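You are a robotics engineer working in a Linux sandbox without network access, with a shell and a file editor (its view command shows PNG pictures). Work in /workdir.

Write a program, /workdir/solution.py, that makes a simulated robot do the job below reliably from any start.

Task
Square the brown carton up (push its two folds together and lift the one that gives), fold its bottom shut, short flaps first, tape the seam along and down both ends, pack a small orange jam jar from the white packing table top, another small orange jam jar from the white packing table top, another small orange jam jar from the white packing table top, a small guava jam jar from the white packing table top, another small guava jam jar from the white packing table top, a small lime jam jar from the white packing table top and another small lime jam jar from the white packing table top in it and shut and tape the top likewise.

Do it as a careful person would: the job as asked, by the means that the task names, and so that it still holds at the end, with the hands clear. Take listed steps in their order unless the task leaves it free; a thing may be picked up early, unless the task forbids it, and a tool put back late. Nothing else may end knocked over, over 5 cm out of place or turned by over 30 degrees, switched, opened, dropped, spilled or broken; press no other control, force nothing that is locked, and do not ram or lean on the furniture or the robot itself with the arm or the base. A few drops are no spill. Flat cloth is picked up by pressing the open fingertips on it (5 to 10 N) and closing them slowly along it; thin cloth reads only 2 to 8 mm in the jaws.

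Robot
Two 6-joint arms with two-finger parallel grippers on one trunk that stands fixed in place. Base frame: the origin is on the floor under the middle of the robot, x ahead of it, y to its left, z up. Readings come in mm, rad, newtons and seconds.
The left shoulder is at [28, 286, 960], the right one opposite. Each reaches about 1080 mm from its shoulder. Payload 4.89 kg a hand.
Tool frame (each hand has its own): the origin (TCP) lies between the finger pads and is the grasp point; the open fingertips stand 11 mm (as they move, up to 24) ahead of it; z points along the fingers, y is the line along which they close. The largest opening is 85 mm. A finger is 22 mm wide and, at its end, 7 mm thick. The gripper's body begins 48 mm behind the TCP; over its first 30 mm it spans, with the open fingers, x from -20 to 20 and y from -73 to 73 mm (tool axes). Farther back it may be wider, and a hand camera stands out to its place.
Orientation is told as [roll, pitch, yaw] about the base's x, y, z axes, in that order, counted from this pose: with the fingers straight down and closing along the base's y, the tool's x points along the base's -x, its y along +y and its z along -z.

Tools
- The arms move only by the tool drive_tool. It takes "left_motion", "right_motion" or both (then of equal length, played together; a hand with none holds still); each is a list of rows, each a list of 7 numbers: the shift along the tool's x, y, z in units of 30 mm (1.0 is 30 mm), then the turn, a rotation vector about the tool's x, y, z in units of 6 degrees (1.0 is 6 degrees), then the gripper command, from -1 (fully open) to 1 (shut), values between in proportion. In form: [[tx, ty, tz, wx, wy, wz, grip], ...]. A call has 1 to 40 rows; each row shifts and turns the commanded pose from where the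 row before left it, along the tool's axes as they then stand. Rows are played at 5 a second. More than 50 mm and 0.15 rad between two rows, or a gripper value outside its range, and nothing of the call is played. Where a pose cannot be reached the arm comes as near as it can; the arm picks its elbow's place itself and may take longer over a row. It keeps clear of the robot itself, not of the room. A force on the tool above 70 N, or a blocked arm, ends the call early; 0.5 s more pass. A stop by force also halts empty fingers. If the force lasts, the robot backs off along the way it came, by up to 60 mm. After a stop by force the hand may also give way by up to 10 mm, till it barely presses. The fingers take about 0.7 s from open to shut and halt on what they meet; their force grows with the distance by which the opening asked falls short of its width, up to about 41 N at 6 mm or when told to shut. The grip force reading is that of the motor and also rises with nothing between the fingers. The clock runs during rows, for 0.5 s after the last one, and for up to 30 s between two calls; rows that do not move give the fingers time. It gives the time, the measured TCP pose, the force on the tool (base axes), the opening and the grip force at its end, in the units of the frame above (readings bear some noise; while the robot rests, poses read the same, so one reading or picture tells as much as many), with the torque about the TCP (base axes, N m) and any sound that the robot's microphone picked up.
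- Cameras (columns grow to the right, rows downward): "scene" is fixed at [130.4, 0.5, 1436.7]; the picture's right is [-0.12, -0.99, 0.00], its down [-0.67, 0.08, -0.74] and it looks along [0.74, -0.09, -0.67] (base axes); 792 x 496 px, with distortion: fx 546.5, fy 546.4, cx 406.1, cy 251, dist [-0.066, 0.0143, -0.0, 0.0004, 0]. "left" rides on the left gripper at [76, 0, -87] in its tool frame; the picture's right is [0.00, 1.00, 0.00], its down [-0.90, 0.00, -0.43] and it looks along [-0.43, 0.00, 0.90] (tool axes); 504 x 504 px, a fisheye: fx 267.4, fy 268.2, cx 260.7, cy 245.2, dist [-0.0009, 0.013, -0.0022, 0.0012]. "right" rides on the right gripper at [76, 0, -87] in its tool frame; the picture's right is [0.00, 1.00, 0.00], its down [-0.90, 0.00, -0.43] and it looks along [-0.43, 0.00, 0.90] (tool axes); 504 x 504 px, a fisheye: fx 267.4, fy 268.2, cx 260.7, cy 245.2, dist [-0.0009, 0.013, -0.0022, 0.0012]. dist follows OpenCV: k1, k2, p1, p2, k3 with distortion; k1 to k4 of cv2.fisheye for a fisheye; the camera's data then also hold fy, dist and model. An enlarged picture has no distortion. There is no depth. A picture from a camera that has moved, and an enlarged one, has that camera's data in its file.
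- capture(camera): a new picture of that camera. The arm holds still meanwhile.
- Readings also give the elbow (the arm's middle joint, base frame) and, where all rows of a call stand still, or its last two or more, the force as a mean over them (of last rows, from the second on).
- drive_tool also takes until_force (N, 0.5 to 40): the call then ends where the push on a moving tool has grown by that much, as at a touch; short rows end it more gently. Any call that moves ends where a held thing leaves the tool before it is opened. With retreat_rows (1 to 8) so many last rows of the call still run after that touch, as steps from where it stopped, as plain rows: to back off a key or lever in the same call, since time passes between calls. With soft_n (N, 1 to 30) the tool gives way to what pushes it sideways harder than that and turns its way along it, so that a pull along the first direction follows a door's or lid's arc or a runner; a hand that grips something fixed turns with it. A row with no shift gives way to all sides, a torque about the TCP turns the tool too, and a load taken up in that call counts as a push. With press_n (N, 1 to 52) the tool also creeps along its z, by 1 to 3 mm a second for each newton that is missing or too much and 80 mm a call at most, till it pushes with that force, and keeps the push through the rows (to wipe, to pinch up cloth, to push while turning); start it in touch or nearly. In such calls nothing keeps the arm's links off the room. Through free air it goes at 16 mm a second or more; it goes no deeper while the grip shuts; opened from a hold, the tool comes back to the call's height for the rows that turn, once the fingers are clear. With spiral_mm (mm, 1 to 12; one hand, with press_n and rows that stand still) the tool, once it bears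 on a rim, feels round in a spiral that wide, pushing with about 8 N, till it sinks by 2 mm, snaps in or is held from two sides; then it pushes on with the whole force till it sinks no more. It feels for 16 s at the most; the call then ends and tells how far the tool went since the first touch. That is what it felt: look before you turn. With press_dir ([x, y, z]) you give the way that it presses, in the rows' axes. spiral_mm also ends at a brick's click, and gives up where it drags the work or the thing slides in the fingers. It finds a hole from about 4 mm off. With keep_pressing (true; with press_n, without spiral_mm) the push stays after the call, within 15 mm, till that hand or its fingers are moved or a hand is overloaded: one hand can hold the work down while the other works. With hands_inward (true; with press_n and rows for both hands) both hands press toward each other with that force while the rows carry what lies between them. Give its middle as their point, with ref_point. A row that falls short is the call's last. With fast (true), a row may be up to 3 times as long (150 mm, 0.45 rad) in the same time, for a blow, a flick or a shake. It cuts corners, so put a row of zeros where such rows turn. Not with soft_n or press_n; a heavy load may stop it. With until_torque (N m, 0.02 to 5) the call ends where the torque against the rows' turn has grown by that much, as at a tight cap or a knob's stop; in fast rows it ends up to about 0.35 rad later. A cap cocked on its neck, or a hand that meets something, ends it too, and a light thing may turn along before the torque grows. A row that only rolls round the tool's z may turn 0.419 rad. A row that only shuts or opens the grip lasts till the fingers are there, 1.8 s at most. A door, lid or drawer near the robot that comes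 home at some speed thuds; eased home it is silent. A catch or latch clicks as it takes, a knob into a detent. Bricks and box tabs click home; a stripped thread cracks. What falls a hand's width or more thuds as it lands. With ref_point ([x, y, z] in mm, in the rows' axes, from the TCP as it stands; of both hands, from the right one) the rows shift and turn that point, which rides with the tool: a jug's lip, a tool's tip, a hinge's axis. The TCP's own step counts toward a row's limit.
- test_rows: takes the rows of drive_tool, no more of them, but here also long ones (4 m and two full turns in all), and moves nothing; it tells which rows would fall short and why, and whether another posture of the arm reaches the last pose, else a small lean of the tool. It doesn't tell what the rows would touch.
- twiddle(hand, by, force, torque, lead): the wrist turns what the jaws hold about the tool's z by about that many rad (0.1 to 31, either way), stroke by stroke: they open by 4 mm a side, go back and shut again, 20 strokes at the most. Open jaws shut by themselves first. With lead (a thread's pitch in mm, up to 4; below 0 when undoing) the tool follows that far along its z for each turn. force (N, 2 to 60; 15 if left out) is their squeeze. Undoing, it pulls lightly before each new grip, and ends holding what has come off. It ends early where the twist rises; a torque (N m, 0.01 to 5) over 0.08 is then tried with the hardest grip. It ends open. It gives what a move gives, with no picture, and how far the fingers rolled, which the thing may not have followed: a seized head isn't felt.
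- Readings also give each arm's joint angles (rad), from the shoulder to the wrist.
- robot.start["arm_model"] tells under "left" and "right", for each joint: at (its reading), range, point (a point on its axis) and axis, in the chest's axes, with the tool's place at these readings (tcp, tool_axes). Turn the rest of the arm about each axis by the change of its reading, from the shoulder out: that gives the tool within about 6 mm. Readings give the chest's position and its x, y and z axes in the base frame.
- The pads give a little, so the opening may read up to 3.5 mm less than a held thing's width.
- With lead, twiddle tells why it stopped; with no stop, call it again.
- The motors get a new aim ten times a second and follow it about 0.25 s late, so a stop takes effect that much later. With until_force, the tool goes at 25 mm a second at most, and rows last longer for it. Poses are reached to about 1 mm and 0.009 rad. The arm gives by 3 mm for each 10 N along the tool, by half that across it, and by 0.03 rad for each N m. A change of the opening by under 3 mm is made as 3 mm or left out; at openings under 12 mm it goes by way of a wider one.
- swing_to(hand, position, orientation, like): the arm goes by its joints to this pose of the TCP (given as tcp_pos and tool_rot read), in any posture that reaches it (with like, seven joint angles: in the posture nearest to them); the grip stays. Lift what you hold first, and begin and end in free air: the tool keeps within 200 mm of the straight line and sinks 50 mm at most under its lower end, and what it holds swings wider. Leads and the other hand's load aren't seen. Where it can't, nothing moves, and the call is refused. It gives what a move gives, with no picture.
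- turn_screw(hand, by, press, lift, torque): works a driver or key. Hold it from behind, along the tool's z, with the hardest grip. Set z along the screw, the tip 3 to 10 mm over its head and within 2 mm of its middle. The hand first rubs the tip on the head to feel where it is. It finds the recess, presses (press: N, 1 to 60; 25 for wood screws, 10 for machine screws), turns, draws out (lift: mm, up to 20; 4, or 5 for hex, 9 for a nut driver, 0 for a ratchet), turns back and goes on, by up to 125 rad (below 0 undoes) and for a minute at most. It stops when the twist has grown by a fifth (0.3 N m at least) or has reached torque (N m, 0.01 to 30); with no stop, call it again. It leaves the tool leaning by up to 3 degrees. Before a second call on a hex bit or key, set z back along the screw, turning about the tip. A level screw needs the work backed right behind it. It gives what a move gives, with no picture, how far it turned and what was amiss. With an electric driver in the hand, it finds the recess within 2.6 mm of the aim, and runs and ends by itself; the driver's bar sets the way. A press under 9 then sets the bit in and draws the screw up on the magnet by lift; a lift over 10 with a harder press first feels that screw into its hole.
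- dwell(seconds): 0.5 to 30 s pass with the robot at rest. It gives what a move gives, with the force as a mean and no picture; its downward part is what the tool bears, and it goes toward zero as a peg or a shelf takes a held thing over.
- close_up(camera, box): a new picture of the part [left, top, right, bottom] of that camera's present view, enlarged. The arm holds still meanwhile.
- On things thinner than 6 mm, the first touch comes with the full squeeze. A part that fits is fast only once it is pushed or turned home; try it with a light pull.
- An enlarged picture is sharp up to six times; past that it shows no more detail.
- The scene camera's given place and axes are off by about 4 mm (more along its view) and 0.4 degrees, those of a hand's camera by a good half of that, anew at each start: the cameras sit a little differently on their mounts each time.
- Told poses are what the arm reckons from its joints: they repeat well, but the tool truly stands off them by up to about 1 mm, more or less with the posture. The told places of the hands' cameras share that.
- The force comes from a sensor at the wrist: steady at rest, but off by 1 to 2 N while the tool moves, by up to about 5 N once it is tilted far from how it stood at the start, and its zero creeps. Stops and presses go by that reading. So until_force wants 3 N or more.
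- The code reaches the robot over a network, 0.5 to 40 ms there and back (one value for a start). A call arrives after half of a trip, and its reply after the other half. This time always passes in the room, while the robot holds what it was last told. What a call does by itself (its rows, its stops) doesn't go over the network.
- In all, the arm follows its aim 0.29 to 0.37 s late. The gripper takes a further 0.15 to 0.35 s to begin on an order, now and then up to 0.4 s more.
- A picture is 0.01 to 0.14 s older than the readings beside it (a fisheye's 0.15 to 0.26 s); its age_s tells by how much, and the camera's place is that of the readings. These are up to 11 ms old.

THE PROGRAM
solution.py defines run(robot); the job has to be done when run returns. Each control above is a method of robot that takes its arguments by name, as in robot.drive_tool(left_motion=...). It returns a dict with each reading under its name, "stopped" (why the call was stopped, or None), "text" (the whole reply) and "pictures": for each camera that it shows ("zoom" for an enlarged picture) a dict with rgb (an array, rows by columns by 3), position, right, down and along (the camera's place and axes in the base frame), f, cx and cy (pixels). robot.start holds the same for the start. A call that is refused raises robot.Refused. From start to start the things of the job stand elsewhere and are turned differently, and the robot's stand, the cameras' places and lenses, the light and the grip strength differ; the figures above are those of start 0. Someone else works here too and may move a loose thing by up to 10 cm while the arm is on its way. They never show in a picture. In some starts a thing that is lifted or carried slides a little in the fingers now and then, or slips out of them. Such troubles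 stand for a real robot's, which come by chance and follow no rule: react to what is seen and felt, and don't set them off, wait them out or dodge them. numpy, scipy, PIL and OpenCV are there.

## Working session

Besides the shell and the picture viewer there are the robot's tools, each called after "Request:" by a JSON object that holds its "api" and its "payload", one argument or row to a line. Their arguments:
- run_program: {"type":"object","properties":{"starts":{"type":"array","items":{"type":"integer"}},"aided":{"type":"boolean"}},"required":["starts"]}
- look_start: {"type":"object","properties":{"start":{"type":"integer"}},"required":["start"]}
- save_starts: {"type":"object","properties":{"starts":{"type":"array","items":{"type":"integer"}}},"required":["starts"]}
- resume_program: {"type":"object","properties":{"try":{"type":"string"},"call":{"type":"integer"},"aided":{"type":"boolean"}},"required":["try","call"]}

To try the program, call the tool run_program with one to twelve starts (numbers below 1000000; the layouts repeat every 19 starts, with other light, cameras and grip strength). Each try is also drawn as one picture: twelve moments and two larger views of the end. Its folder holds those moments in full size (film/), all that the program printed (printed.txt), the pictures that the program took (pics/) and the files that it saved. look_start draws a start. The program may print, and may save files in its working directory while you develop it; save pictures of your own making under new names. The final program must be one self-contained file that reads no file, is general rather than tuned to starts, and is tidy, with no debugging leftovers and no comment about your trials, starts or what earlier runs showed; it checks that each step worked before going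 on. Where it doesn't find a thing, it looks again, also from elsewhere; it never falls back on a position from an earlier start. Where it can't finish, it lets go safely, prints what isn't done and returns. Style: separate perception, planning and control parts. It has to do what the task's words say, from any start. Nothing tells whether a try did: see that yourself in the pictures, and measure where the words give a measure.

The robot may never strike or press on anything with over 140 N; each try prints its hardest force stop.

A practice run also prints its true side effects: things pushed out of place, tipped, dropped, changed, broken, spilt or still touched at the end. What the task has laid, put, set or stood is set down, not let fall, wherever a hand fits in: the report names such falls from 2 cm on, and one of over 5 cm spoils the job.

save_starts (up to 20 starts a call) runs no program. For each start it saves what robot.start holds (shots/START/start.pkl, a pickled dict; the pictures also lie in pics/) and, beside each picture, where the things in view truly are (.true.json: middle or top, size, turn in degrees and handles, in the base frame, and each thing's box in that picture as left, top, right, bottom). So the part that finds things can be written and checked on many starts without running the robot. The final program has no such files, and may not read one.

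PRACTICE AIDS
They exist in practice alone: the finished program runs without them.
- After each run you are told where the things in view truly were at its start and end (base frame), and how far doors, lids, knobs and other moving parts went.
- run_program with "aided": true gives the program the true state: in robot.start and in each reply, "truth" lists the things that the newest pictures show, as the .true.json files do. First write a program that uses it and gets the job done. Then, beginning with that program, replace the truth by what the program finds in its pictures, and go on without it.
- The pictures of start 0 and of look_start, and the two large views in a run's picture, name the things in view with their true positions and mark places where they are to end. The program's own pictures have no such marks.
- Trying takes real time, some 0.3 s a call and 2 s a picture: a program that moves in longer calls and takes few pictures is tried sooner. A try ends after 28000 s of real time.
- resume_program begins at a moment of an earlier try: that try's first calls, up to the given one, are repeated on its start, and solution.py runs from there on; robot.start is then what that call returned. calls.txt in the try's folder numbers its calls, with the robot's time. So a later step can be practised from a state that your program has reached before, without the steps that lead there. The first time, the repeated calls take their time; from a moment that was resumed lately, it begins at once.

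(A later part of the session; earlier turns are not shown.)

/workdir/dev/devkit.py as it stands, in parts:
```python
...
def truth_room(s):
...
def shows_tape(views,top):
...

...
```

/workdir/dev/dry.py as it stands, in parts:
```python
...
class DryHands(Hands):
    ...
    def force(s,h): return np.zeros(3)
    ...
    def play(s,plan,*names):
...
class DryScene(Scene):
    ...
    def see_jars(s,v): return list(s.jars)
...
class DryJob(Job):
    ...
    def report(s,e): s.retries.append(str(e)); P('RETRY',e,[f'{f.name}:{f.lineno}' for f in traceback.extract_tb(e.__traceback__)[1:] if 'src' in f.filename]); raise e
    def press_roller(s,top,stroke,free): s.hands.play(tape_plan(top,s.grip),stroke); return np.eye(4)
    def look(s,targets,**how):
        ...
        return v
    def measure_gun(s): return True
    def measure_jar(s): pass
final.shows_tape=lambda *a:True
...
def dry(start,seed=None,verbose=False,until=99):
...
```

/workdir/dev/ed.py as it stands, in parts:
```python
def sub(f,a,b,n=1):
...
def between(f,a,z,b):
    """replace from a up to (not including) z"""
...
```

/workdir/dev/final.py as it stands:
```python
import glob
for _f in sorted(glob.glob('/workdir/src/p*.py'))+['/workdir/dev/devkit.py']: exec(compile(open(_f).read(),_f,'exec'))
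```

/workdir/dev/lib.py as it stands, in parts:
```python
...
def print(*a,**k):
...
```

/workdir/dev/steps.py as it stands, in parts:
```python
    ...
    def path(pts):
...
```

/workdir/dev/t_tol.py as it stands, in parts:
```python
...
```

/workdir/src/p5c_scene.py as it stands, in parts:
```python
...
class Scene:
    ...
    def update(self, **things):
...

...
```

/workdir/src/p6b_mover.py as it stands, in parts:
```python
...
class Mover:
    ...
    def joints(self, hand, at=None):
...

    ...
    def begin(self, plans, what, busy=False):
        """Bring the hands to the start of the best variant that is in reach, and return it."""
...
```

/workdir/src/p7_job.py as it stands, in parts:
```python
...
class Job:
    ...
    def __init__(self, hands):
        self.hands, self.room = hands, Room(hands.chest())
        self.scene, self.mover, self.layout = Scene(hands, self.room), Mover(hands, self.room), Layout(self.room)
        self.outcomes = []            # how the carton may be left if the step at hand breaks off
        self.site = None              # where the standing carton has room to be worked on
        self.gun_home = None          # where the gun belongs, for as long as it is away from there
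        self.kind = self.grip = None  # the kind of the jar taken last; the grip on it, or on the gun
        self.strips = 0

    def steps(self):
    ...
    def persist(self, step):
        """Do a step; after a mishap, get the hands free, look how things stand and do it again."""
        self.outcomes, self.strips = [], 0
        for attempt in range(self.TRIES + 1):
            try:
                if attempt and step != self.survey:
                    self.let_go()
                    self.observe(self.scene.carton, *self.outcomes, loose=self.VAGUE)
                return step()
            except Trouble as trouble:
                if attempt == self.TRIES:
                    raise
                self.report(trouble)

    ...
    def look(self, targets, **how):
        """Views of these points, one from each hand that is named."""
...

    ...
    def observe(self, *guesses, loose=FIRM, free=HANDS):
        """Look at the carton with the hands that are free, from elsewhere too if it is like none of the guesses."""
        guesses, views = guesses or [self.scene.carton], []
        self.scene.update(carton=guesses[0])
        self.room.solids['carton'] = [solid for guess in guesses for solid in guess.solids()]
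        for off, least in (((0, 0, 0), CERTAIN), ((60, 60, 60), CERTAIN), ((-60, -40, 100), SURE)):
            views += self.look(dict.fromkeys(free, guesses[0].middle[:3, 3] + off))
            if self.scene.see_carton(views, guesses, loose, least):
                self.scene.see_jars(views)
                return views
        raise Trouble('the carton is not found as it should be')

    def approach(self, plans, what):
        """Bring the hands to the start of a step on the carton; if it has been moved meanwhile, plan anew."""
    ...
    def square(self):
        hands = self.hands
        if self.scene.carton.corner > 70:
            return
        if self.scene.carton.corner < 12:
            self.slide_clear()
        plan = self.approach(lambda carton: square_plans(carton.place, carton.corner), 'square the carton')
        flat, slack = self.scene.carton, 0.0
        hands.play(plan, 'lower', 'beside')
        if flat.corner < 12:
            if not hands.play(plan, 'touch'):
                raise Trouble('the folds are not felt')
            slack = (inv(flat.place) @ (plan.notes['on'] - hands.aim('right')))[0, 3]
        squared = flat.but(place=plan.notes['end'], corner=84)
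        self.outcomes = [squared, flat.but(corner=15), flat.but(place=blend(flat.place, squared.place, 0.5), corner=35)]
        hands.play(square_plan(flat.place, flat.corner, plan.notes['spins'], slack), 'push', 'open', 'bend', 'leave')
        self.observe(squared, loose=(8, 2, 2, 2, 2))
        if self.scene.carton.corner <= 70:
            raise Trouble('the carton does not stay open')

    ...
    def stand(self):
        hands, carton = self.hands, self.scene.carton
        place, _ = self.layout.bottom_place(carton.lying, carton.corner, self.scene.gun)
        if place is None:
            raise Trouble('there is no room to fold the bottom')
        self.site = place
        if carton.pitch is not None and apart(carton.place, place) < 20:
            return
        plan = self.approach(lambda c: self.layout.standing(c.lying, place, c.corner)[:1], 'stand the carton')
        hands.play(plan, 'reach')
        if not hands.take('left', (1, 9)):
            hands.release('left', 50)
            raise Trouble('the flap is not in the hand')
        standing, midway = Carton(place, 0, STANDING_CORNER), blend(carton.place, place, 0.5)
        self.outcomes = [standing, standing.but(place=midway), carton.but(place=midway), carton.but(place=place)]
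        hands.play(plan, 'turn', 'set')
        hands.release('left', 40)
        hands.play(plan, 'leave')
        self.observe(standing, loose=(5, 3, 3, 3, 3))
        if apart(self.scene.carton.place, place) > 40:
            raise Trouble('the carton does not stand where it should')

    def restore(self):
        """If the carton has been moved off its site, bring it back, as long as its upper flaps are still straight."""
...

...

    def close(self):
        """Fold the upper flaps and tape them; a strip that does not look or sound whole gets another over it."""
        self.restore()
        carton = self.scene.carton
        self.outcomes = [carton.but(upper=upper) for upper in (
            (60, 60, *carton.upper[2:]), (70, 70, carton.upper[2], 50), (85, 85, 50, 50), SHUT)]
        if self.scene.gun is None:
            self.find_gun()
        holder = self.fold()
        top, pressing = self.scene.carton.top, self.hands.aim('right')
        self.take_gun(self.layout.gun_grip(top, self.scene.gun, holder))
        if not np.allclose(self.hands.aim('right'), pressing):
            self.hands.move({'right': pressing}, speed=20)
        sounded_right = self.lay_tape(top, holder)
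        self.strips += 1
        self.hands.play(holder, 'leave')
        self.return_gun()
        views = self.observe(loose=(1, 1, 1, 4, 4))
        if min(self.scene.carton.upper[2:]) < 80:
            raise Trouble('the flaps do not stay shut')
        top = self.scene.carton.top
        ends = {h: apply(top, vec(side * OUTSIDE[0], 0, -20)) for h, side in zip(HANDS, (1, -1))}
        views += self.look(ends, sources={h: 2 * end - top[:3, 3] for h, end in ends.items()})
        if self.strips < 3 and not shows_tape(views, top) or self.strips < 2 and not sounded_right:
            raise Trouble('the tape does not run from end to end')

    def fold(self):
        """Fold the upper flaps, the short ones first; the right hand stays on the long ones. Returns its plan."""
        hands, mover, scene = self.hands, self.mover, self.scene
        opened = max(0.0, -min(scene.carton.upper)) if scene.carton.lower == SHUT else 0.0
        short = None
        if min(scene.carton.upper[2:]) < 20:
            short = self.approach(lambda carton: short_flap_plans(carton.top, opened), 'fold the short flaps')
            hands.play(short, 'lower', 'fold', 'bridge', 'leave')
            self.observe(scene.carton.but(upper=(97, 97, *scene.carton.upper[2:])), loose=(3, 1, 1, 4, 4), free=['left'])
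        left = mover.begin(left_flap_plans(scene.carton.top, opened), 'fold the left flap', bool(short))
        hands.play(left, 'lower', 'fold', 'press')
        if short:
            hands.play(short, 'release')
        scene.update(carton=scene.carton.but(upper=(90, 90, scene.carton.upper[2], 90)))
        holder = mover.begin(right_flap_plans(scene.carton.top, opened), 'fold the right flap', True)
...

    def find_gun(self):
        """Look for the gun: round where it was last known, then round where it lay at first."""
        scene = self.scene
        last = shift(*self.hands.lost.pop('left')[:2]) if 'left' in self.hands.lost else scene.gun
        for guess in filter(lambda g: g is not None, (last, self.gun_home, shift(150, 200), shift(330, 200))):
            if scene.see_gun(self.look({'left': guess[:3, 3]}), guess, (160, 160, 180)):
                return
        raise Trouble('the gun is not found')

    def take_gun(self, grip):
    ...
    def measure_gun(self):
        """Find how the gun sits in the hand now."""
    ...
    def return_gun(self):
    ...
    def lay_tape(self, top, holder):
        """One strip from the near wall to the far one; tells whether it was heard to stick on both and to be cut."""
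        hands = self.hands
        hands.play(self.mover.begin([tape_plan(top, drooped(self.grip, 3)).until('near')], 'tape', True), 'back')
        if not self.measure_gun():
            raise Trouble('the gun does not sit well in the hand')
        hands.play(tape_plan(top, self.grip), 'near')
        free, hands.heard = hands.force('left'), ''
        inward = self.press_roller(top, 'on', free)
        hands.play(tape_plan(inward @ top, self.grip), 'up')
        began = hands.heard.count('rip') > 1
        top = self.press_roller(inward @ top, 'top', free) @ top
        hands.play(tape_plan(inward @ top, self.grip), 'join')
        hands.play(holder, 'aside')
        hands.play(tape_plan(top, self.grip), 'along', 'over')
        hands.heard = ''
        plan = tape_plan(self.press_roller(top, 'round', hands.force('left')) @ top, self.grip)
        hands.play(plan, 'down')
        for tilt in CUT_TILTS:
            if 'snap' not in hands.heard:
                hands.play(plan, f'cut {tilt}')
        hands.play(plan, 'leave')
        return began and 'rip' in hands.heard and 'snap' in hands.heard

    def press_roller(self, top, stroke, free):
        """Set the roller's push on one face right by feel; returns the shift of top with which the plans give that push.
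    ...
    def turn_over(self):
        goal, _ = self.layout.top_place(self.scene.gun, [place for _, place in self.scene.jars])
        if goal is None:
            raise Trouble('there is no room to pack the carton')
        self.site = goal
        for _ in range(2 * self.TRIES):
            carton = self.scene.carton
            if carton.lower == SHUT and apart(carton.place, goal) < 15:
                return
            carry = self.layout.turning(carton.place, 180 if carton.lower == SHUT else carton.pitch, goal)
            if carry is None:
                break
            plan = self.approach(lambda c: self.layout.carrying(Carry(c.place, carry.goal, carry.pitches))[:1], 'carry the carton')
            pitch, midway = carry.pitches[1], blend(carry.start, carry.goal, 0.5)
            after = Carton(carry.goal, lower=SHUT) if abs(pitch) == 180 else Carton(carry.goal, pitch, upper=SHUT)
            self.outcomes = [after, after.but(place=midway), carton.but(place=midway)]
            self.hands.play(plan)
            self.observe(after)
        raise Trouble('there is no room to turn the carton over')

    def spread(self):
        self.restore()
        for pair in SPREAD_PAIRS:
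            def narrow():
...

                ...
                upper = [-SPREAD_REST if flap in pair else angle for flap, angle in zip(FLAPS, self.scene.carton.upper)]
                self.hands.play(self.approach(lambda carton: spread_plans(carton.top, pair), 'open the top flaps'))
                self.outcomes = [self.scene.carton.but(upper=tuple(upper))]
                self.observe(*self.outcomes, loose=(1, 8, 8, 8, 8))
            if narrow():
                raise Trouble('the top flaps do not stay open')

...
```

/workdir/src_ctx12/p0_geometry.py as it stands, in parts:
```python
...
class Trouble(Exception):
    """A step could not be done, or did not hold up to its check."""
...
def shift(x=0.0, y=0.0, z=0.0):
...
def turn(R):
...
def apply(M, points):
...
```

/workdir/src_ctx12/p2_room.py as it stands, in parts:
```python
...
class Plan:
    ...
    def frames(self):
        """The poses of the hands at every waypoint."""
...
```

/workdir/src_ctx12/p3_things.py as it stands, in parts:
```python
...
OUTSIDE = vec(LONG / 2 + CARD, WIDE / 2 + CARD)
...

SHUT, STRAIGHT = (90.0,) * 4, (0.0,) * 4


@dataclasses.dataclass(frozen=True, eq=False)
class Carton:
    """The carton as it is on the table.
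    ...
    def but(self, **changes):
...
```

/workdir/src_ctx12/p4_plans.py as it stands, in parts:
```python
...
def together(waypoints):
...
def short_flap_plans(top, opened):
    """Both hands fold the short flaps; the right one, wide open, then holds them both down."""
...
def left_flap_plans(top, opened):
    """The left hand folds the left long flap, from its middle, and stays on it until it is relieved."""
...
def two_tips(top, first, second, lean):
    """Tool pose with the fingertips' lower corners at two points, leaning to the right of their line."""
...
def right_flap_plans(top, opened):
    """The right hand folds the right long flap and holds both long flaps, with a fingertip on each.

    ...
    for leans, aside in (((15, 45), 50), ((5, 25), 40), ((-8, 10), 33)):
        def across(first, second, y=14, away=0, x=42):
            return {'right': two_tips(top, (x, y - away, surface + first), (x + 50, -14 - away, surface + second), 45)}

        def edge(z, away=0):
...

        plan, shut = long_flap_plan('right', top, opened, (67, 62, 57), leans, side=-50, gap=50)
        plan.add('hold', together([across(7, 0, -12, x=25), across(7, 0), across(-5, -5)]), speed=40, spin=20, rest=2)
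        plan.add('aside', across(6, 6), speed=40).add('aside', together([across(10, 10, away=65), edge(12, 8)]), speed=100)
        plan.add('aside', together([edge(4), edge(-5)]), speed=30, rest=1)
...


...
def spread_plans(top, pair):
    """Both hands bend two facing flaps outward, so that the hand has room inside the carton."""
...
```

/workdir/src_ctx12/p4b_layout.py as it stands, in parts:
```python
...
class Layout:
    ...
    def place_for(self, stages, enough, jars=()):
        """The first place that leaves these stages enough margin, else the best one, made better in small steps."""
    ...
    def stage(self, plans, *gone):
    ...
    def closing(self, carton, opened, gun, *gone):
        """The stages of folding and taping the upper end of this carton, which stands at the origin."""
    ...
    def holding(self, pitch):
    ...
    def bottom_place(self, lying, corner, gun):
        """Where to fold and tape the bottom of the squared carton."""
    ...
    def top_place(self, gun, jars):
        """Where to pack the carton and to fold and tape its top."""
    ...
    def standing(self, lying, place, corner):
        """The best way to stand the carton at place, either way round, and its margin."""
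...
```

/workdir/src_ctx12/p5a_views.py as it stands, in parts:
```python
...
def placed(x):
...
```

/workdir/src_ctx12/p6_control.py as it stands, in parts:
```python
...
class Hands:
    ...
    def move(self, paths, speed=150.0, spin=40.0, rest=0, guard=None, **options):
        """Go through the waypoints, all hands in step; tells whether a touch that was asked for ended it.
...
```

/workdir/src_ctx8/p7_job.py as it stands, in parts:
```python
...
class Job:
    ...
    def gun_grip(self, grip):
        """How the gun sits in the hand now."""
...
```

```bash
cd /workdir && sed -n 1,135p src/p2_room.py; cat src/p1_model.py | sed -n 1,117p
```

```text
# ----------------------------------------------------------------------------
# Planning: the room that a motion has, and routes through free air
# ----------------------------------------------------------------------------

class Plan:
    """Named strokes of one hand or both; its first stroke is a start in free air."""

    def __init__(self, gaps, touch=(), held=None, **notes):
        self.gaps, self.touch, self.held, self.notes, self.strokes = gaps, touch, held or {}, notes, []

    def add(self, name, paths, **pace):
        self.strokes.append((name, {h: np.reshape(p, (-1, 4, 4)) for h, p in paths.items()}, pace))
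        return self

    @property
    def start(self):
        return {h: p[0] for h, p in self.strokes[0][1].items()}

    def beside(self, other):
        """This plan played together with a plan of the same strokes for the other hand."""
        plan = Plan({**self.gaps, **other.gaps}, self.touch, **self.notes)
        plan.strokes = [(name, {**a, **b}, pace) for (name, a, pace), (_, b, _) in zip(self.strokes, other.strokes)]
        return plan

    def until(self, name):
        """This plan without what comes after the strokes of that name."""
        plan = Plan(self.gaps, self.touch, self.held, **self.notes)
        plan.strokes = self.strokes[:1 + max(i for i, stroke in enumerate(self.strokes) if stroke[0] == name)]
        return plan

    def frames(self):
        """The poses of the hands at every waypoint."""
        rows = {h: [p] for h, p in self.start.items()}
        for _, paths, _ in self.strokes[1:]:
            for i in range(max(map(len, paths.values()))):
                for h, row in rows.items():
                    row.append(paths[h][min(i, len(paths[h]) - 1)] if h in paths else row[-1])
        return {h: np.array(row) for h, row in rows.items()}


class Room:
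    """What the arms have to keep clear of; margins are mm beyond the least clearance."""

    AMPLE = 15.0
    ALONG = np.linspace(0, 1, 7)[:, None]
    FIRST_HAND, FIRST_FINGER = 7, 11
    LINK_PAD, HAND_PAD = 12.0, 8.0

    def __init__(self, chest):
        self.solids = {}
        self.place_robot(chest)

    def place_robot(self, chest):
        self.chest, self.arms = chest, {h: Arm(h, chest) for h in HANDS}

    def margins(self, joints, gaps, held, touch=(), others=None):
        """Margin at every row of joint angles; hands and what they hold may meet the solids in touch.

        With 'hand' in touch, the hands may come close. others gives the joint angles and opening of a hand that stands still."""
        found, shapes = [], []
        for h, q in joints.items():
            ends, radii = self.shape(h, q, gaps[h], held)
            found.append(self.arms[h].own_margin(q, ends, radii - self.padding(radii)))
            shapes.append((ends, radii))
            points = ends[:, :, :1] + self.ALONG * (ends[:, :, 1:] - ends[:, :, :1])
            for name, solids in self.solids.items():
                last = None if name not in touch else self.FIRST_FINGER if name == 'table' else self.FIRST_HAND
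                parts = slice(Arm.FIRST_MOVING, last)
                found += [(solid.distance(points[:, parts]).min(-1) - radii[parts]).min(-1) for solid in solids]
        shapes += [self.shape(h, q[None], gap, held) for h, (q, gap) in (others or {}).items() if h not in joints]
        if len(shapes) == 2:
            found.append(self.spacing(*shapes, 'hand' in touch))
        return np.min(found, 0)

    def padding(self, radii):
        return np.where(np.arange(len(radii)) < self.FIRST_HAND, self.LINK_PAD, self.HAND_PAD)

    def shape(self, hand, q, gap, held):
        ends, radii = self.arms[hand].capsules(q, gap, held.get(hand, ()))
        return ends, radii + self.padding(radii)

    def spacing(self, first, second, close=False):
        """The margin between the shapes of the two arms; with close, they may come nearer, the hands within a few mm."""
        (a, ra), (b, rb) = first, second
        gaps = segment_gap(a[:, :, None, 0], a[:, :, None, 1], b[:, None, :, 0], b[:, None, :, 1]) - ra[:, None] - rb
        if close:
            hands = 6 * (gaps[:, self.FIRST_HAND:, self.FIRST_HAND:] + 2 * self.HAND_PAD)
            gaps += self.LINK_PAD
            gaps[:, self.FIRST_HAND:, self.FIRST_HAND:] = hands
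        return gaps.min((1, 2))

    def without(self, *names):
        room = copy.copy(self)
        room.solids = {name: solids for name, solids in self.solids.items() if name not in names}
        return room

    def including(self, **solids):
        room = copy.copy(self)
        room.solids = {**self.solids, **solids}
        return room

    def clearance(self, points):
        """The margin of points of the carton from the other things on and round the table."""
        solids = itertools.chain(*self.without('table', 'carton').solids.values())
        return min(solid.distance(points).min() for solid in solids) - 5

    def margin(self, plan, place=None, others=None):
        """The least margin of a plan, moved to place if that is given."""
        joints, least = {}, np.inf
        for h, poses in plan.frames.items():
            joints[h], beyond = self.arms[h].joints(poses if place is None else place @ poses)
            least = min(least, -beyond.max() - 5)
            if np.abs(np.diff(joints[h], axis=0)).max(initial=0) > 2.0:
                return -500.0
        return least if least < -20 else min(least, self.margins(joints, plan.gaps, plan.held, plan.touch, others).min())

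    def best(self, plans, place=None, others=None):
        """The first plan with ample margin, else the one with the most; and that margin."""
        choice, most = None, -np.inf
        for plan in plans:
            margin = self.margin(plan, place, others)
            if margin > most:
                choice, most = plan, margin
            if most >= self.AMPLE:
                break
        return choice, min(most, self.AMPLE)

    def resting(self, plan, place=np.eye(4)):
        """The joint angles and openings with which a plan leaves its hands."""
        return {h: (self.arms[h].joints(place @ poses[-1:])[0][0], plan.gaps[h]) for h, poses in plan.frames.items()}

    def parking(self, plan, place=np.eye(4)):


# ----------------------------------------------------------------------------
# The robot's own shape and joints
# ----------------------------------------------------------------------------

FINGER = 11.0
CAMERA_AT = vec(76, 0, -87)
CAMERA_AXES = np.c_[[0, 1, 0], [-0.9035, 0, -0.4286], [-0.4286, 0, 0.9035]]


def tip_length(gap):
    """How far the fingertips stand ahead of the grasp point at this opening."""
    return float(np.interp(gap, [0, 30, 45, 60, 85], [24, 23.7, 22.3, 19, 11]))


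class Solid:
    """A convex obstacle, bounded by planes."""

    def __init__(self, frame, low, high, cuts=()):
        planes = [(-np.eye(3)[i], -low[i]) for i in range(3)] + [(np.eye(3)[i], high[i]) for i in range(3)]
        planes += [(unit(n), unit(n) @ p) for n, p in cuts]
        self.normals = np.array([frame[:3, :3] @ n for n, _ in planes])
        self.offsets = np.array([d for _, d in planes]) + self.normals @ frame[:3, 3]

    def distance(self, points):
        d = points @ self.normals.T - self.offsets
        return np.maximum(d.max(-1), np.linalg.norm(np.maximum(d[..., :6], 0), axis=-1))


class Arm:
    """Joints and bounding capsules of one arm; poses are given in the work frame."""

    UPPER, FORE, SIDE, DROP, TOOL = 425.0, 392.0, 134.0, 100.0, 242.0
    LIMITS = np.array([[-2.967, 2.967], [-1.658, 1.954], [0.035, 2.862], [-1.152, 4.764], [0.0, 2.967],
                       [-3.054, 3.054]])
    LINK_RADII = [62, 60, 52, 58, 42, 41, 41, 40]
    HAND = [((0, -48, -62), (0, 48, -62), 23), ((40, 0, -110), (83, 0, -96), 19), ((-38, 0, -88), (-38, 0, -105), 19)]
    PARKINGS = [vec(swing, back, bend, bend + back, 1.57, 0) for swing, back, bend in (
        (0.2, 0, 1.7), (-0.1, 0, 1.7), (-0.4, 0, 1.7), (-0.7, 0, 1.7), (0.4, -0.3, 1.1), (0.7, -0.3, 1.0), (1.0, -0.3, 0.9))]
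    FIRST_MOVING = 4
    SELF_PAIRS = np.array([(a, b) for a in range(5, 13) for b in range(3)] + [(a, 4) for a in range(8, 13)] + [(4, 0)])

    def __init__(self, hand, chest):
        self.sign = 1.0 if hand == 'left' else -1.0
        self.chest = chest
        self.root = vec(60, 420 * self.sign, 0)
        self.beam = Solid(chest, (-120, -555, -260), (160, 555, -162))
        self.mast = Solid(chest, (-120, -20, -162), (-80, 20, 560))

    @property
    def place(self):
        return apply(self.chest, self.root)

    def joints(self, poses):
        """Joint angles for tool poses, and by how many mm each pose lies out of reach."""
        M, s = inv(self.chest) @ np.asarray(poses), self.sign
        t = M[:, :3, 2]
        W = M[:, :3, 3] - self.TOOL * t - self.root
        r = np.hypot(W[:, 0], W[:, 1])
        az = np.arctan2(W[:, 1], W[:, 0]) + s * np.arcsin(np.minimum(1, self.SIDE / r))
        d, a = np.c_[np.cos(az), np.sin(az), 0 * az], np.c_[-np.sin(az), np.cos(az), 0 * az]
        q5 = np.arccos(np.clip(-s * (t * a).sum(1), -1, 1))
        ps = np.arctan2((t * d).sum(1), t[:, 2]) - np.pi / 2
        e = np.sin(ps)[:, None] * d + np.cos(ps)[:, None] * UP
        P = W - self.DROP * e
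        x, z = (P * d).sum(1), P[:, 2]
        q3 = np.arccos(np.clip((x * x + z * z - self.UPPER ** 2 - self.FORE ** 2) / (2 * self.UPPER * self.FORE), -1, 1))
        q2 = np.arctan2(x, z) - np.arctan2(self.FORE * np.sin(q3), self.UPPER + self.FORE * np.cos(q3))
        q4 = (q2 + q3 + np.pi / 2 - ps + 1.3) % (2 * np.pi) - 1.3
        q6 = np.arctan2(-s * (t * np.cross(-e, M[:, :3, 0])).sum(1), -(e * M[:, :3, 0]).sum(1))
        beyond = np.maximum(np.hypot(x, z) - self.UPPER - self.FORE, self.SIDE + 40 - r)
        return np.c_[-s * az, q2, q3, q4, q5, q6], beyond

    def chain(self, q):
        """Tool poses and the links' end points for rows of joint angles."""
        s, az = self.sign, -self.sign * q[:, 0]
        d, inward = np.c_[np.cos(az), np.sin(az), 0 * az], -s * np.c_[-np.sin(az), np.cos(az), 0 * az]

        def ray(angle):
            return np.sin(angle)[:, None] * d + np.cos(angle)[:, None] * UP

        B = self.root + 0 * d
        E = B + self.UPPER * ray(q[:, 1])
        W1 = E + self.FORE * ray(q[:, 1] + q[:, 2])
        ps = q[:, 1] + q[:, 2] - q[:, 3] + np.pi / 2
        e = ray(ps)
        t = np.sin(q[:, 4:5]) * ray(ps + np.pi / 2) + np.cos(q[:, 4:5]) * inward
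        W2 = W1 + self.SIDE * inward
        W = W2 + self.DROP * e
        x = -e * np.cos(q[:, 5:6]) + s * np.cross(t, e) * np.sin(q[:, 5:6])
        M = np.tile(np.eye(4), (len(q), 1, 1))
        M[:, :3] = np.stack([x, np.cross(t, x), t, W + self.TOOL * t], -1)
        links = np.array([(B - 130 * UP, B), (B, B + 150 * inward), (B + 138 * inward, E + 138 * inward),
                          (E + 150 * inward, E), (E + 7 * inward, W1 + 7 * inward), (W1 - 10 * inward, W2),
                          (W2 - 20 * e, W), (W - 20 * t, W + 122 * t)])
        return self.chest @ M, apply(self.chest, links.transpose(2, 0, 1, 3))

    def capsules(self, q, gap, held=()):
        """End points and radii: eight links, three parts of the hand, two fingers, then what is held."""
        M, links = self.chain(q)
        fingers = [((0, k * (gap / 2 + 4), tip_length(gap) - 9), (0, k * (gap / 4 + 26), -40), 9) for k in (1, -1)]
        parts = self.HAND + fingers + list(held)
        ends = np.array([p[:2] for p in parts], float)
        hand = np.einsum('nij,ckj->ncki', M[:, :3, :3], ends) + M[:, None, None, :3, 3]
        return np.concatenate([links, hand], 1), np.array(self.LINK_RADII + [p[2] for p in parts], float)

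    def own_margin(self, q, ends, radii):
        """Room in mm before the arm meets itself, its stand, a joint's end, its own axis or a stretched wrist."""
        a, b = self.SELF_PAIRS.T
        body = segment_gap(ends[:, a, 0], ends[:, a, 1], ends[:, b, 0], ends[:, b, 1]) - radii[a] - radii[b]
        beam = self.beam.distance(ends[:, 5:]).min(-1) - radii[5:]
        mast = self.mast.distance(ends[:, 2:]).min(-1) - radii[2:]
        limit = np.minimum(q - self.LIMITS[:, 0], self.LIMITS[:, 1] - q).min(1)
        ahead = self.UPPER * np.sin(q[:, 1]) + self.FORE * np.sin(q[:, 1] + q[:, 2]) + self.DROP * np.cos(q[:, 1] + q[:, 2] - q[:, 3])
        return np.min([body.min(1) - 33, beam.min(1) - 22, mast.min(1) - 35, ahead - 115,
                       250 * (limit - 0.04), 250 * (q[:, 4] - 0.25)], 0)
```

```bash
cd /workdir && export OMP_NUM_THREADS=1 OPENBLAS_NUM_THREADS=1; cat > /tmp/a.py <<'E'
import sys,time; sys.path.insert(0,'/workdir/dev')
from final import *
for s,pl in ((0,(340,108,85)),(4,(400,129,95)),(5,(370,118,105)),(17,(430,108,85))):
    F,room,gun,flat,jars=truth_room(s); c=Carton(placed(vec(*pl))@turn(rz(8))@shift(0,10))
    for plan in right_flap_plans(c.top,0):
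        names=[plan.strokes[0][0]]+[n for n,p,_ in plan.strokes[1:] for _ in range(max(map(len,p.values())))]
        q,b=room.arms['right'].joints(plan.frames['right'])
        builtins.print(s,' '.join(f'{n[:2]}{x:.0f}' for n,x in zip(names,b)))
E
python /tmp/a.py
```

```text
0 st16 lo-13 fo-20 fo-20 fo-20 fo-21 fo-23 fo-25 fo-26 fo-26 fo-25 fo-23 fo-21 ho-1 ho-95 ho-122 as-120 as-94 as-36 as-41 as-43 le-39 le1
0 st-1 lo-27 fo-33 fo-33 fo-34 fo-36 fo-38 fo-40 fo-43 fo-45 fo-47 fo-47 fo-47 ho-1 ho-95 ho-122 as-120 as-94 as-53 as-59 as-61 le-57 le-19
0 st-20 lo-43 fo-48 fo-49 fo-49 fo-50 fo-52 fo-53 fo-56 fo-58 fo-60 fo-62 fo-63 ho-1 ho-95 ho-122 as-120 as-94 as-65 as-70 as-72 le-68 le-31
4 st17 lo-15 fo-25 fo-24 fo-24 fo-24 fo-25 fo-25 fo-26 fo-24 fo-21 fo-18 fo-14 ho4 ho-89 ho-118 as-116 as-78 as-14 as-21 as-23 le-19 le28
4 st-10 lo-37 fo-46 fo-47 fo-48 fo-49 fo-51 fo-53 fo-55 fo-57 fo-58 fo-57 fo-55 ho4 ho-89 ho-118 as-116 as-78 as-39 as-46 as-48 le-43 le1
4 st-42 lo-64 fo-73 fo-73 fo-74 fo-75 fo-77 fo-79 fo-81 fo-83 fo-84 fo-85 fo-84 ho4 ho-89 ho-118 as-116 as-78 as-56 as-62 as-65 le-60 le-18
5 st12 lo-20 fo-31 fo-30 fo-30 fo-30 fo-30 fo-31 fo-31 fo-28 fo-25 fo-21 fo-16 ho-0 ho-91 ho-121 as-118 as-77 as-12 as-19 as-21 le-17 le32
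5 st-17 lo-45 fo-56 fo-56 fo-57 fo-58 fo-60 fo-62 fo-64 fo-66 fo-66 fo-65 fo-62 ho-0 ho-91 ho-121 as-118 as-77 as-39 as-46 as-48 le-44 le3
5 st-54 lo-75 fo-85 fo-86 fo-87 fo-88 fo-90 fo-92 fo-94 fo-96 fo-97 fo-97 fo-96 ho-0 ho-91 ho-121 as-118 as-77 as-57 as-64 as-67 le-62 le-18
17 st23 lo-6 fo-14 fo-13 fo-13 fo-14 fo-16 fo-17 fo-18 fo-18 fo-16 fo-14 fo-12 ho8 ho-86 ho-114 as-112 as-83 as-23 as-29 as-31 le-27 le15
17 st4 lo-22 fo-28 fo-29 fo-30 fo-31 fo-33 fo-36 fo-38 fo-40 fo-42 fo-42 fo-41 ho8 ho-86 ho-114 as-112 as-83 as-42 as-48 as-50 le-46 le-7
17 st-18 lo-40 fo-46 fo-47 fo-47 fo-48 fo-50 fo-52 fo-54 fo-56 fo-58 fo-60 fo-60 ho8 ho-86 ho-114 as-112 as-83 as-55 as-61 as-63 le-58 le-21
```

```bash
cd /workdir && export OMP_NUM_THREADS=1 OPENBLAS_NUM_THREADS=1 && cat > /tmp/e.py <<'E'
import sys; sys.path.insert(0,'/workdir/dev')
from ed import *
J='src/p7_job.py'; P='src/p4_plans.py'
sub(P,'''        def across(first, second, y=14, away=0, x=42):
            return {'right': two_tips(top, (x, y - away, surface + first), (x + 50, -14 - away, surface + second), 45)}
''','''        def across(first, second, y=14, away=0, x=42, lean=45):
            return {'right': two_tips(top, (x, y - away, surface + first), (x + 50, -14 - away, surface + second), lean)}
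''')
sub(P,'''        plan.add('hold', together([across(7, 0, -12, x=25), across(7, 0), across(-5, -5)]), speed=40, spin=20, rest=2)
''','''        plan.add('hold', together([across(7, 0, -12, x=25, lean=min(45, aside)), across(7, 0), across(-5, -5)]),
                 speed=40, spin=20, rest=2)
''')
sub('src/p3_things.py','''SHUT, STRAIGHT = (90.0,) * 4, (0.0,) * 4
''','''SHUT, STRAIGHT = (90.0,) * 4, (0.0,) * 4
SPRUNG = (87.0, 87.0, 50.0, 50.0)     # about how folded flaps come to rest without tape
''')
sub(J,"self.observe(self.scene.carton, *self.outcomes, loose=self.VAGUE)","self.observe(*self.outcomes, loose=self.VAGUE)")
sub(J,'''                self.scene.see_jars(views)
                return views
''','''                self.scene.see_jars(views)
                self.outcomes = [] if free == HANDS else self.outcomes
                return views
''')
sub(J,"self.outcomes = [squared, flat.but(corner=15),","self.outcomes = [flat, squared, flat.but(corner=15),")
sub(J,"self.outcomes = [standing, standing.but(place=midway),","self.outcomes = [carton, standing, standing.but(place=midway),")
sub(J,"self.outcomes = [after, after.but(place=midway),","self.outcomes = [carton, after, after.but(place=midway),")
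sub(J,'''                self.hands.play(self.approach(lambda carton: spread_plans(carton.top, pair), 'open the top flaps'))
                self.outcomes = [self.scene.carton.but(upper=tuple(upper))]
                self.observe(*self.outcomes, loose=(1, 8, 8, 8, 8))
''','''                plan = self.approach(lambda carton: spread_plans(carton.top, pair), 'open the top flaps')
                self.outcomes = [self.scene.carton.but(upper=tuple(upper)), self.scene.carton]
                self.hands.play(plan)
                self.observe(*self.outcomes, loose=(1, 8, 8, 8, 8))
''')
between(J,'    def close(self):','    def find_gun(','''    def close(self):
        """Fold the upper flaps and tape them; a strip that does not look or sound whole gets another over it."""
        self.restore()
        if self.scene.gun is None:
            self.find_gun()
        holder = self.fold()
        top, pressing = self.scene.carton.top, self.hands.aim('right')
        self.take_gun(self.layout.gun_grip(top, self.scene.gun, holder))
        if not np.allclose(self.hands.aim('right'), pressing):
            self.hands.move({'right': pressing}, speed=20)
        heard = self.lay_tape(top, holder)
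        self.hands.play(holder, 'leave')
        self.return_gun()
        seen = self.look_at_tape()
        if not (seen and heard or seen and self.strips > 1 or heard and self.strips > 2):
            raise Trouble('the tape does not run from end to end')

    def look_at_tape(self):
        """Tells whether it shows along the seam and on both ends."""
        views = self.observe(*self.outcomes, loose=(1, 1, 1, 4, 4))
        if min(self.scene.carton.upper[2:]) < 80:
            raise Trouble('the flaps do not stay shut')
        top = self.scene.carton.top
        ends = {h: apply(top, vec(side * OUTSIDE[0], 0, -20)) for h, side in zip(HANDS, (1, -1))}
        return shows_tape(views + self.look(ends, sources={h: 2 * end - top[:3, 3] for h, end in ends.items()}), top)

    def expect(self, upper):
        """Note how the upper flaps would come to rest if the hands left them now, unless tape holds them."""
        self.outcomes = [self.scene.carton.but(upper=angles) for angles in [SHUT] * bool(self.strips) + [upper]]

    def fold(self):
        """Fold the upper flaps, the short ones first; the right hand stays on the long ones. Returns its plan."""
        hands, mover, scene = self.hands, self.mover, self.scene
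        opened = max(0.0, -min(scene.carton.upper)) if scene.carton.lower == SHUT else 0.0
        short, (right, left) = None, scene.carton.upper[2:]
        if left < 30:
            short = self.approach(lambda carton: short_flap_plans(carton.top, opened), 'fold the short flaps')
            self.expect((60, 60, right, left))
            hands.play(short, 'lower', 'fold', 'bridge', 'leave')
            self.observe(scene.carton.but(upper=(97, 97, right, left)), loose=(3, 1, 1, 4, 4), free=['left'])
        press = mover.begin(left_flap_plans(scene.carton.top, opened), 'fold the left flap', bool(short))
        hands.play(press, 'lower', 'fold')
        self.feel_flap('left', -10)
        hands.play(press, 'press')
        self.feel_flap('left', 4)
        self.expect((*SPRUNG[:2], right, SPRUNG[3]))
        if short:
            hands.play(short, 'release')
        scene.update(carton=scene.carton.but(upper=(90, 90, right, 90)))
        holder = mover.begin(right_flap_plans(scene.carton.top, opened), 'fold the right flap', True)
        self.expect(SPRUNG)
        hands.play(holder, 'lower', 'fold', 'hold')
        hands.play(press, 'leave')
        self.feel_flap('right', 3)
        self.observe(scene.carton.but(upper=SHUT, corner=89), loose=(2, 1, 1, 1, 1), free=['left'])
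        return holder

    def feel_flap(self, hand, least):
        """A shut flap pushes the hand up with some newtons: with more it is jammed, with less it has been missed."""
        if not least < self.hands.force(hand)[2] < 28:
            raise Trouble('a long flap does not feel shut')

''')
sub(J,'''        free, hands.heard = hands.force('left'), ''
''','''        free, hands.heard, self.strips = hands.force('left'), '', self.strips + 1
        self.expect(SPRUNG)
''')
sub(J,"        self.strips = 0\n","        self.strips = 0               # how many have been begun on the seam at hand\n")
sub('dev/dry.py',"    def measure_gun(s): return True","    def measure_gun(s): return True\n    def feel_flap(s,*a): pass")
sub('dev/dry.py',"    def press_roller(s,top,stroke,free):","    def press_roller(s,top,stroke,free):")
E
python /tmp/e.py; (python dev/t_tol.py 0 4 5 6 > /tmp/o1 2>&1 & python dev/t_tol.py 17 12 13 18 > /tmp/o2 2>&1; wait); cat /tmp/o1 /tmp/o2; ./dr "-n1 0 13 5" "-n1 17 18 8" 2>&1 | tail -12 | cut -c1-250
```

```text
0 [370. 108.  85.] 10 | turn -4s 5 9 5 -2r -19r | y 8 9 10 10 | x 10 -1r
4 [400. 118. 105.] 9 | turn 9 9 10 -1r -19r -19r | y -2r 4 10 10 | x 8 -2r
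5 [370. 138. 105.] 9 | turn 10 10 9 2 -5r -19r | y 0 5 9 9 | x 9 -4r
6 [400. 108.  95.] 9 | turn 10 10 9 9 2 -19r | y 7 9 9 9 | x 9 2
17 [430. 108.  85.] 10 | turn -10s 5 9 7 -0r -19r | y 9 9 10 10 | x 10 0
12 [340. 138. 105.] 9 | turn 9 9 10 6 3 1 | y 8 8 9 10 | x 8 9
13 [267. 233. 108.] 2 | turn -26a -20a -7a -4t -8t -10t | y -12a -3a -8c -10c | x -11t -2c
18 [280. 216. 110.] 3 | turn -6a -2t -0a 5 -2t -7t | y -1a 1 5 -4c | x -9t -5c
0: (368,107,86) (341,107,95) DONE robot 678s cpu 24s ends [0.41, 0.48, 0.48, 0.48] 
13: (266,233,109) (262,241,127) DONE robot 633s cpu 43s 2:13s 4:19s ends [0.49, 0.3, 0.48, 0.3] 
5: (366,138,105) (310,136,104) DONE robot 651s cpu 34s 4:14s ends [0.48, 0.48, 0.48, 0.48] 
17: (429,108,87) (311,110,96) DONE robot 687s cpu 31s ends [0.49, 0.48, 0.48, 0.48] 
18: (276,218,112) (281,216,132) DONE robot 635s cpu 43s 2:14s 4:19s ends [0.49, 0.3, 0.48, 0.3] 
8: (279,229,110) (285,238,128) DONE robot 636s cpu 41s 2:14s 4:16s ends [0.49, 0.3, 0.48, 0.3] 
```

```bash
cd /workdir && export OMP_NUM_THREADS=1 OPENBLAS_NUM_THREADS=1 && cat > /tmp/e.py <<'E'
import sys; sys.path.insert(0,'/workdir/dev')
from ed import *
between('src/p4b_layout.py','    def bottom_place(','    def top_place(','''    def bottom_place(self, lying, corner, gun):
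        """Where to fold and tape the bottom of the squared carton; the right hand reaches even if it stands askew."""
        carton = Carton(np.eye(4))
        right = self.stage(right_flap_plans(carton.top, 0))
        stages = [*self.closing(carton, 0, gun), lambda place: right(place @ turn(rz(8))) + 8, *self.holding(0),
                  lambda place: self.standing(lying, place, corner)[1]]
        return self.place_for(stages, 10.0)

''')
E
python /tmp/e.py; (python dev/t_tol.py 0 1 2 3 4 5 6 7 8 9 > /tmp/o1 2>&1 & python dev/t_tol.py 10 11 12 13 14 15 16 17 18 > /tmp/o2 2>&1; wait); cat /tmp/o1 /tmp/o2
```

```text
0 [340. 108.  85.] 10 | turn 9 10 10 10 6 -1r | y 10 10 10 10 | x 10 5
1 [310. 129.  95.] 10 | turn 10 9 9 8 6 3 | y 10 10 10 10 | x 10 10
2 [400. 118. 105.] 10 | turn 10 9 9 10 7 -1r | y 10 10 9 9 | x 10 9
3 [400. 108.  85.] 10 | turn 10 10 10 10 10 6 | y 10 10 10 10 | x 10 9
4 [400. 129.  95.] 9 | turn 10 10 10 9 9 4 | y 9 9 10 10 | x 9 10
5 [370. 118. 105.] 9 | turn 10 10 9 10 9 3 | y 9 9 9 9 | x 9 9
6 [370. 108.  95.] 9 | turn 10 10 10 9 10 4 | y 9 9 9 9 | x 9 9
7 [370. 109.  95.] 10 | turn 10 10 10 10 7 0 | y 10 10 10 10 | x 10 9
8 [280. 228. 110.] 8 | turn -15a -10a -4a 5 3 1 | y -3a 0 -0c -9c | x 2 6
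9 [400. 138. 105.] 10 | turn 9 9 9 8 5 2 | y 9 10 10 10 | x 10 10
10 [430. 118. 105.] 9 | turn 10 10 9 10 9 0 | y 5 9 9 9 | x 9 9
11 [400. 138. 105.] 10 | turn 8 9 10 7 4 2 | y 8 9 10 10 | x 9 9
12 [340. 138. 105.] 9 | turn 9 9 10 6 3 1 | y 8 8 9 10 | x 8 9
13 [267. 233. 108.] 2 | turn -26a -20a -7a -4t -8t -10t | y -12a -3a -8c -10c | x -11t -2c
14 [340. 138. 105.] 10 | turn 9 9 9 8 5 2 | y 9 10 10 10 | x 10 10
15 [460. 138. 105.] 9 | turn 9 9 9 9 6 3 | y 10 10 10 10 | x 10 9
16 [280. 266. 110.] 9 | turn 2 4 8 5 2 -3t | y 6 9 -1t -11t | x -4t 9
17 [400. 108.  85.] 10 | turn 9 10 10 10 9 1 | y 10 10 10 10 | x 10 8
18 [280. 216. 110.] 3 | turn -6a -2t -0a 5 -2t -7t | y -1a 1 5 -4c | x -9t -5c
```

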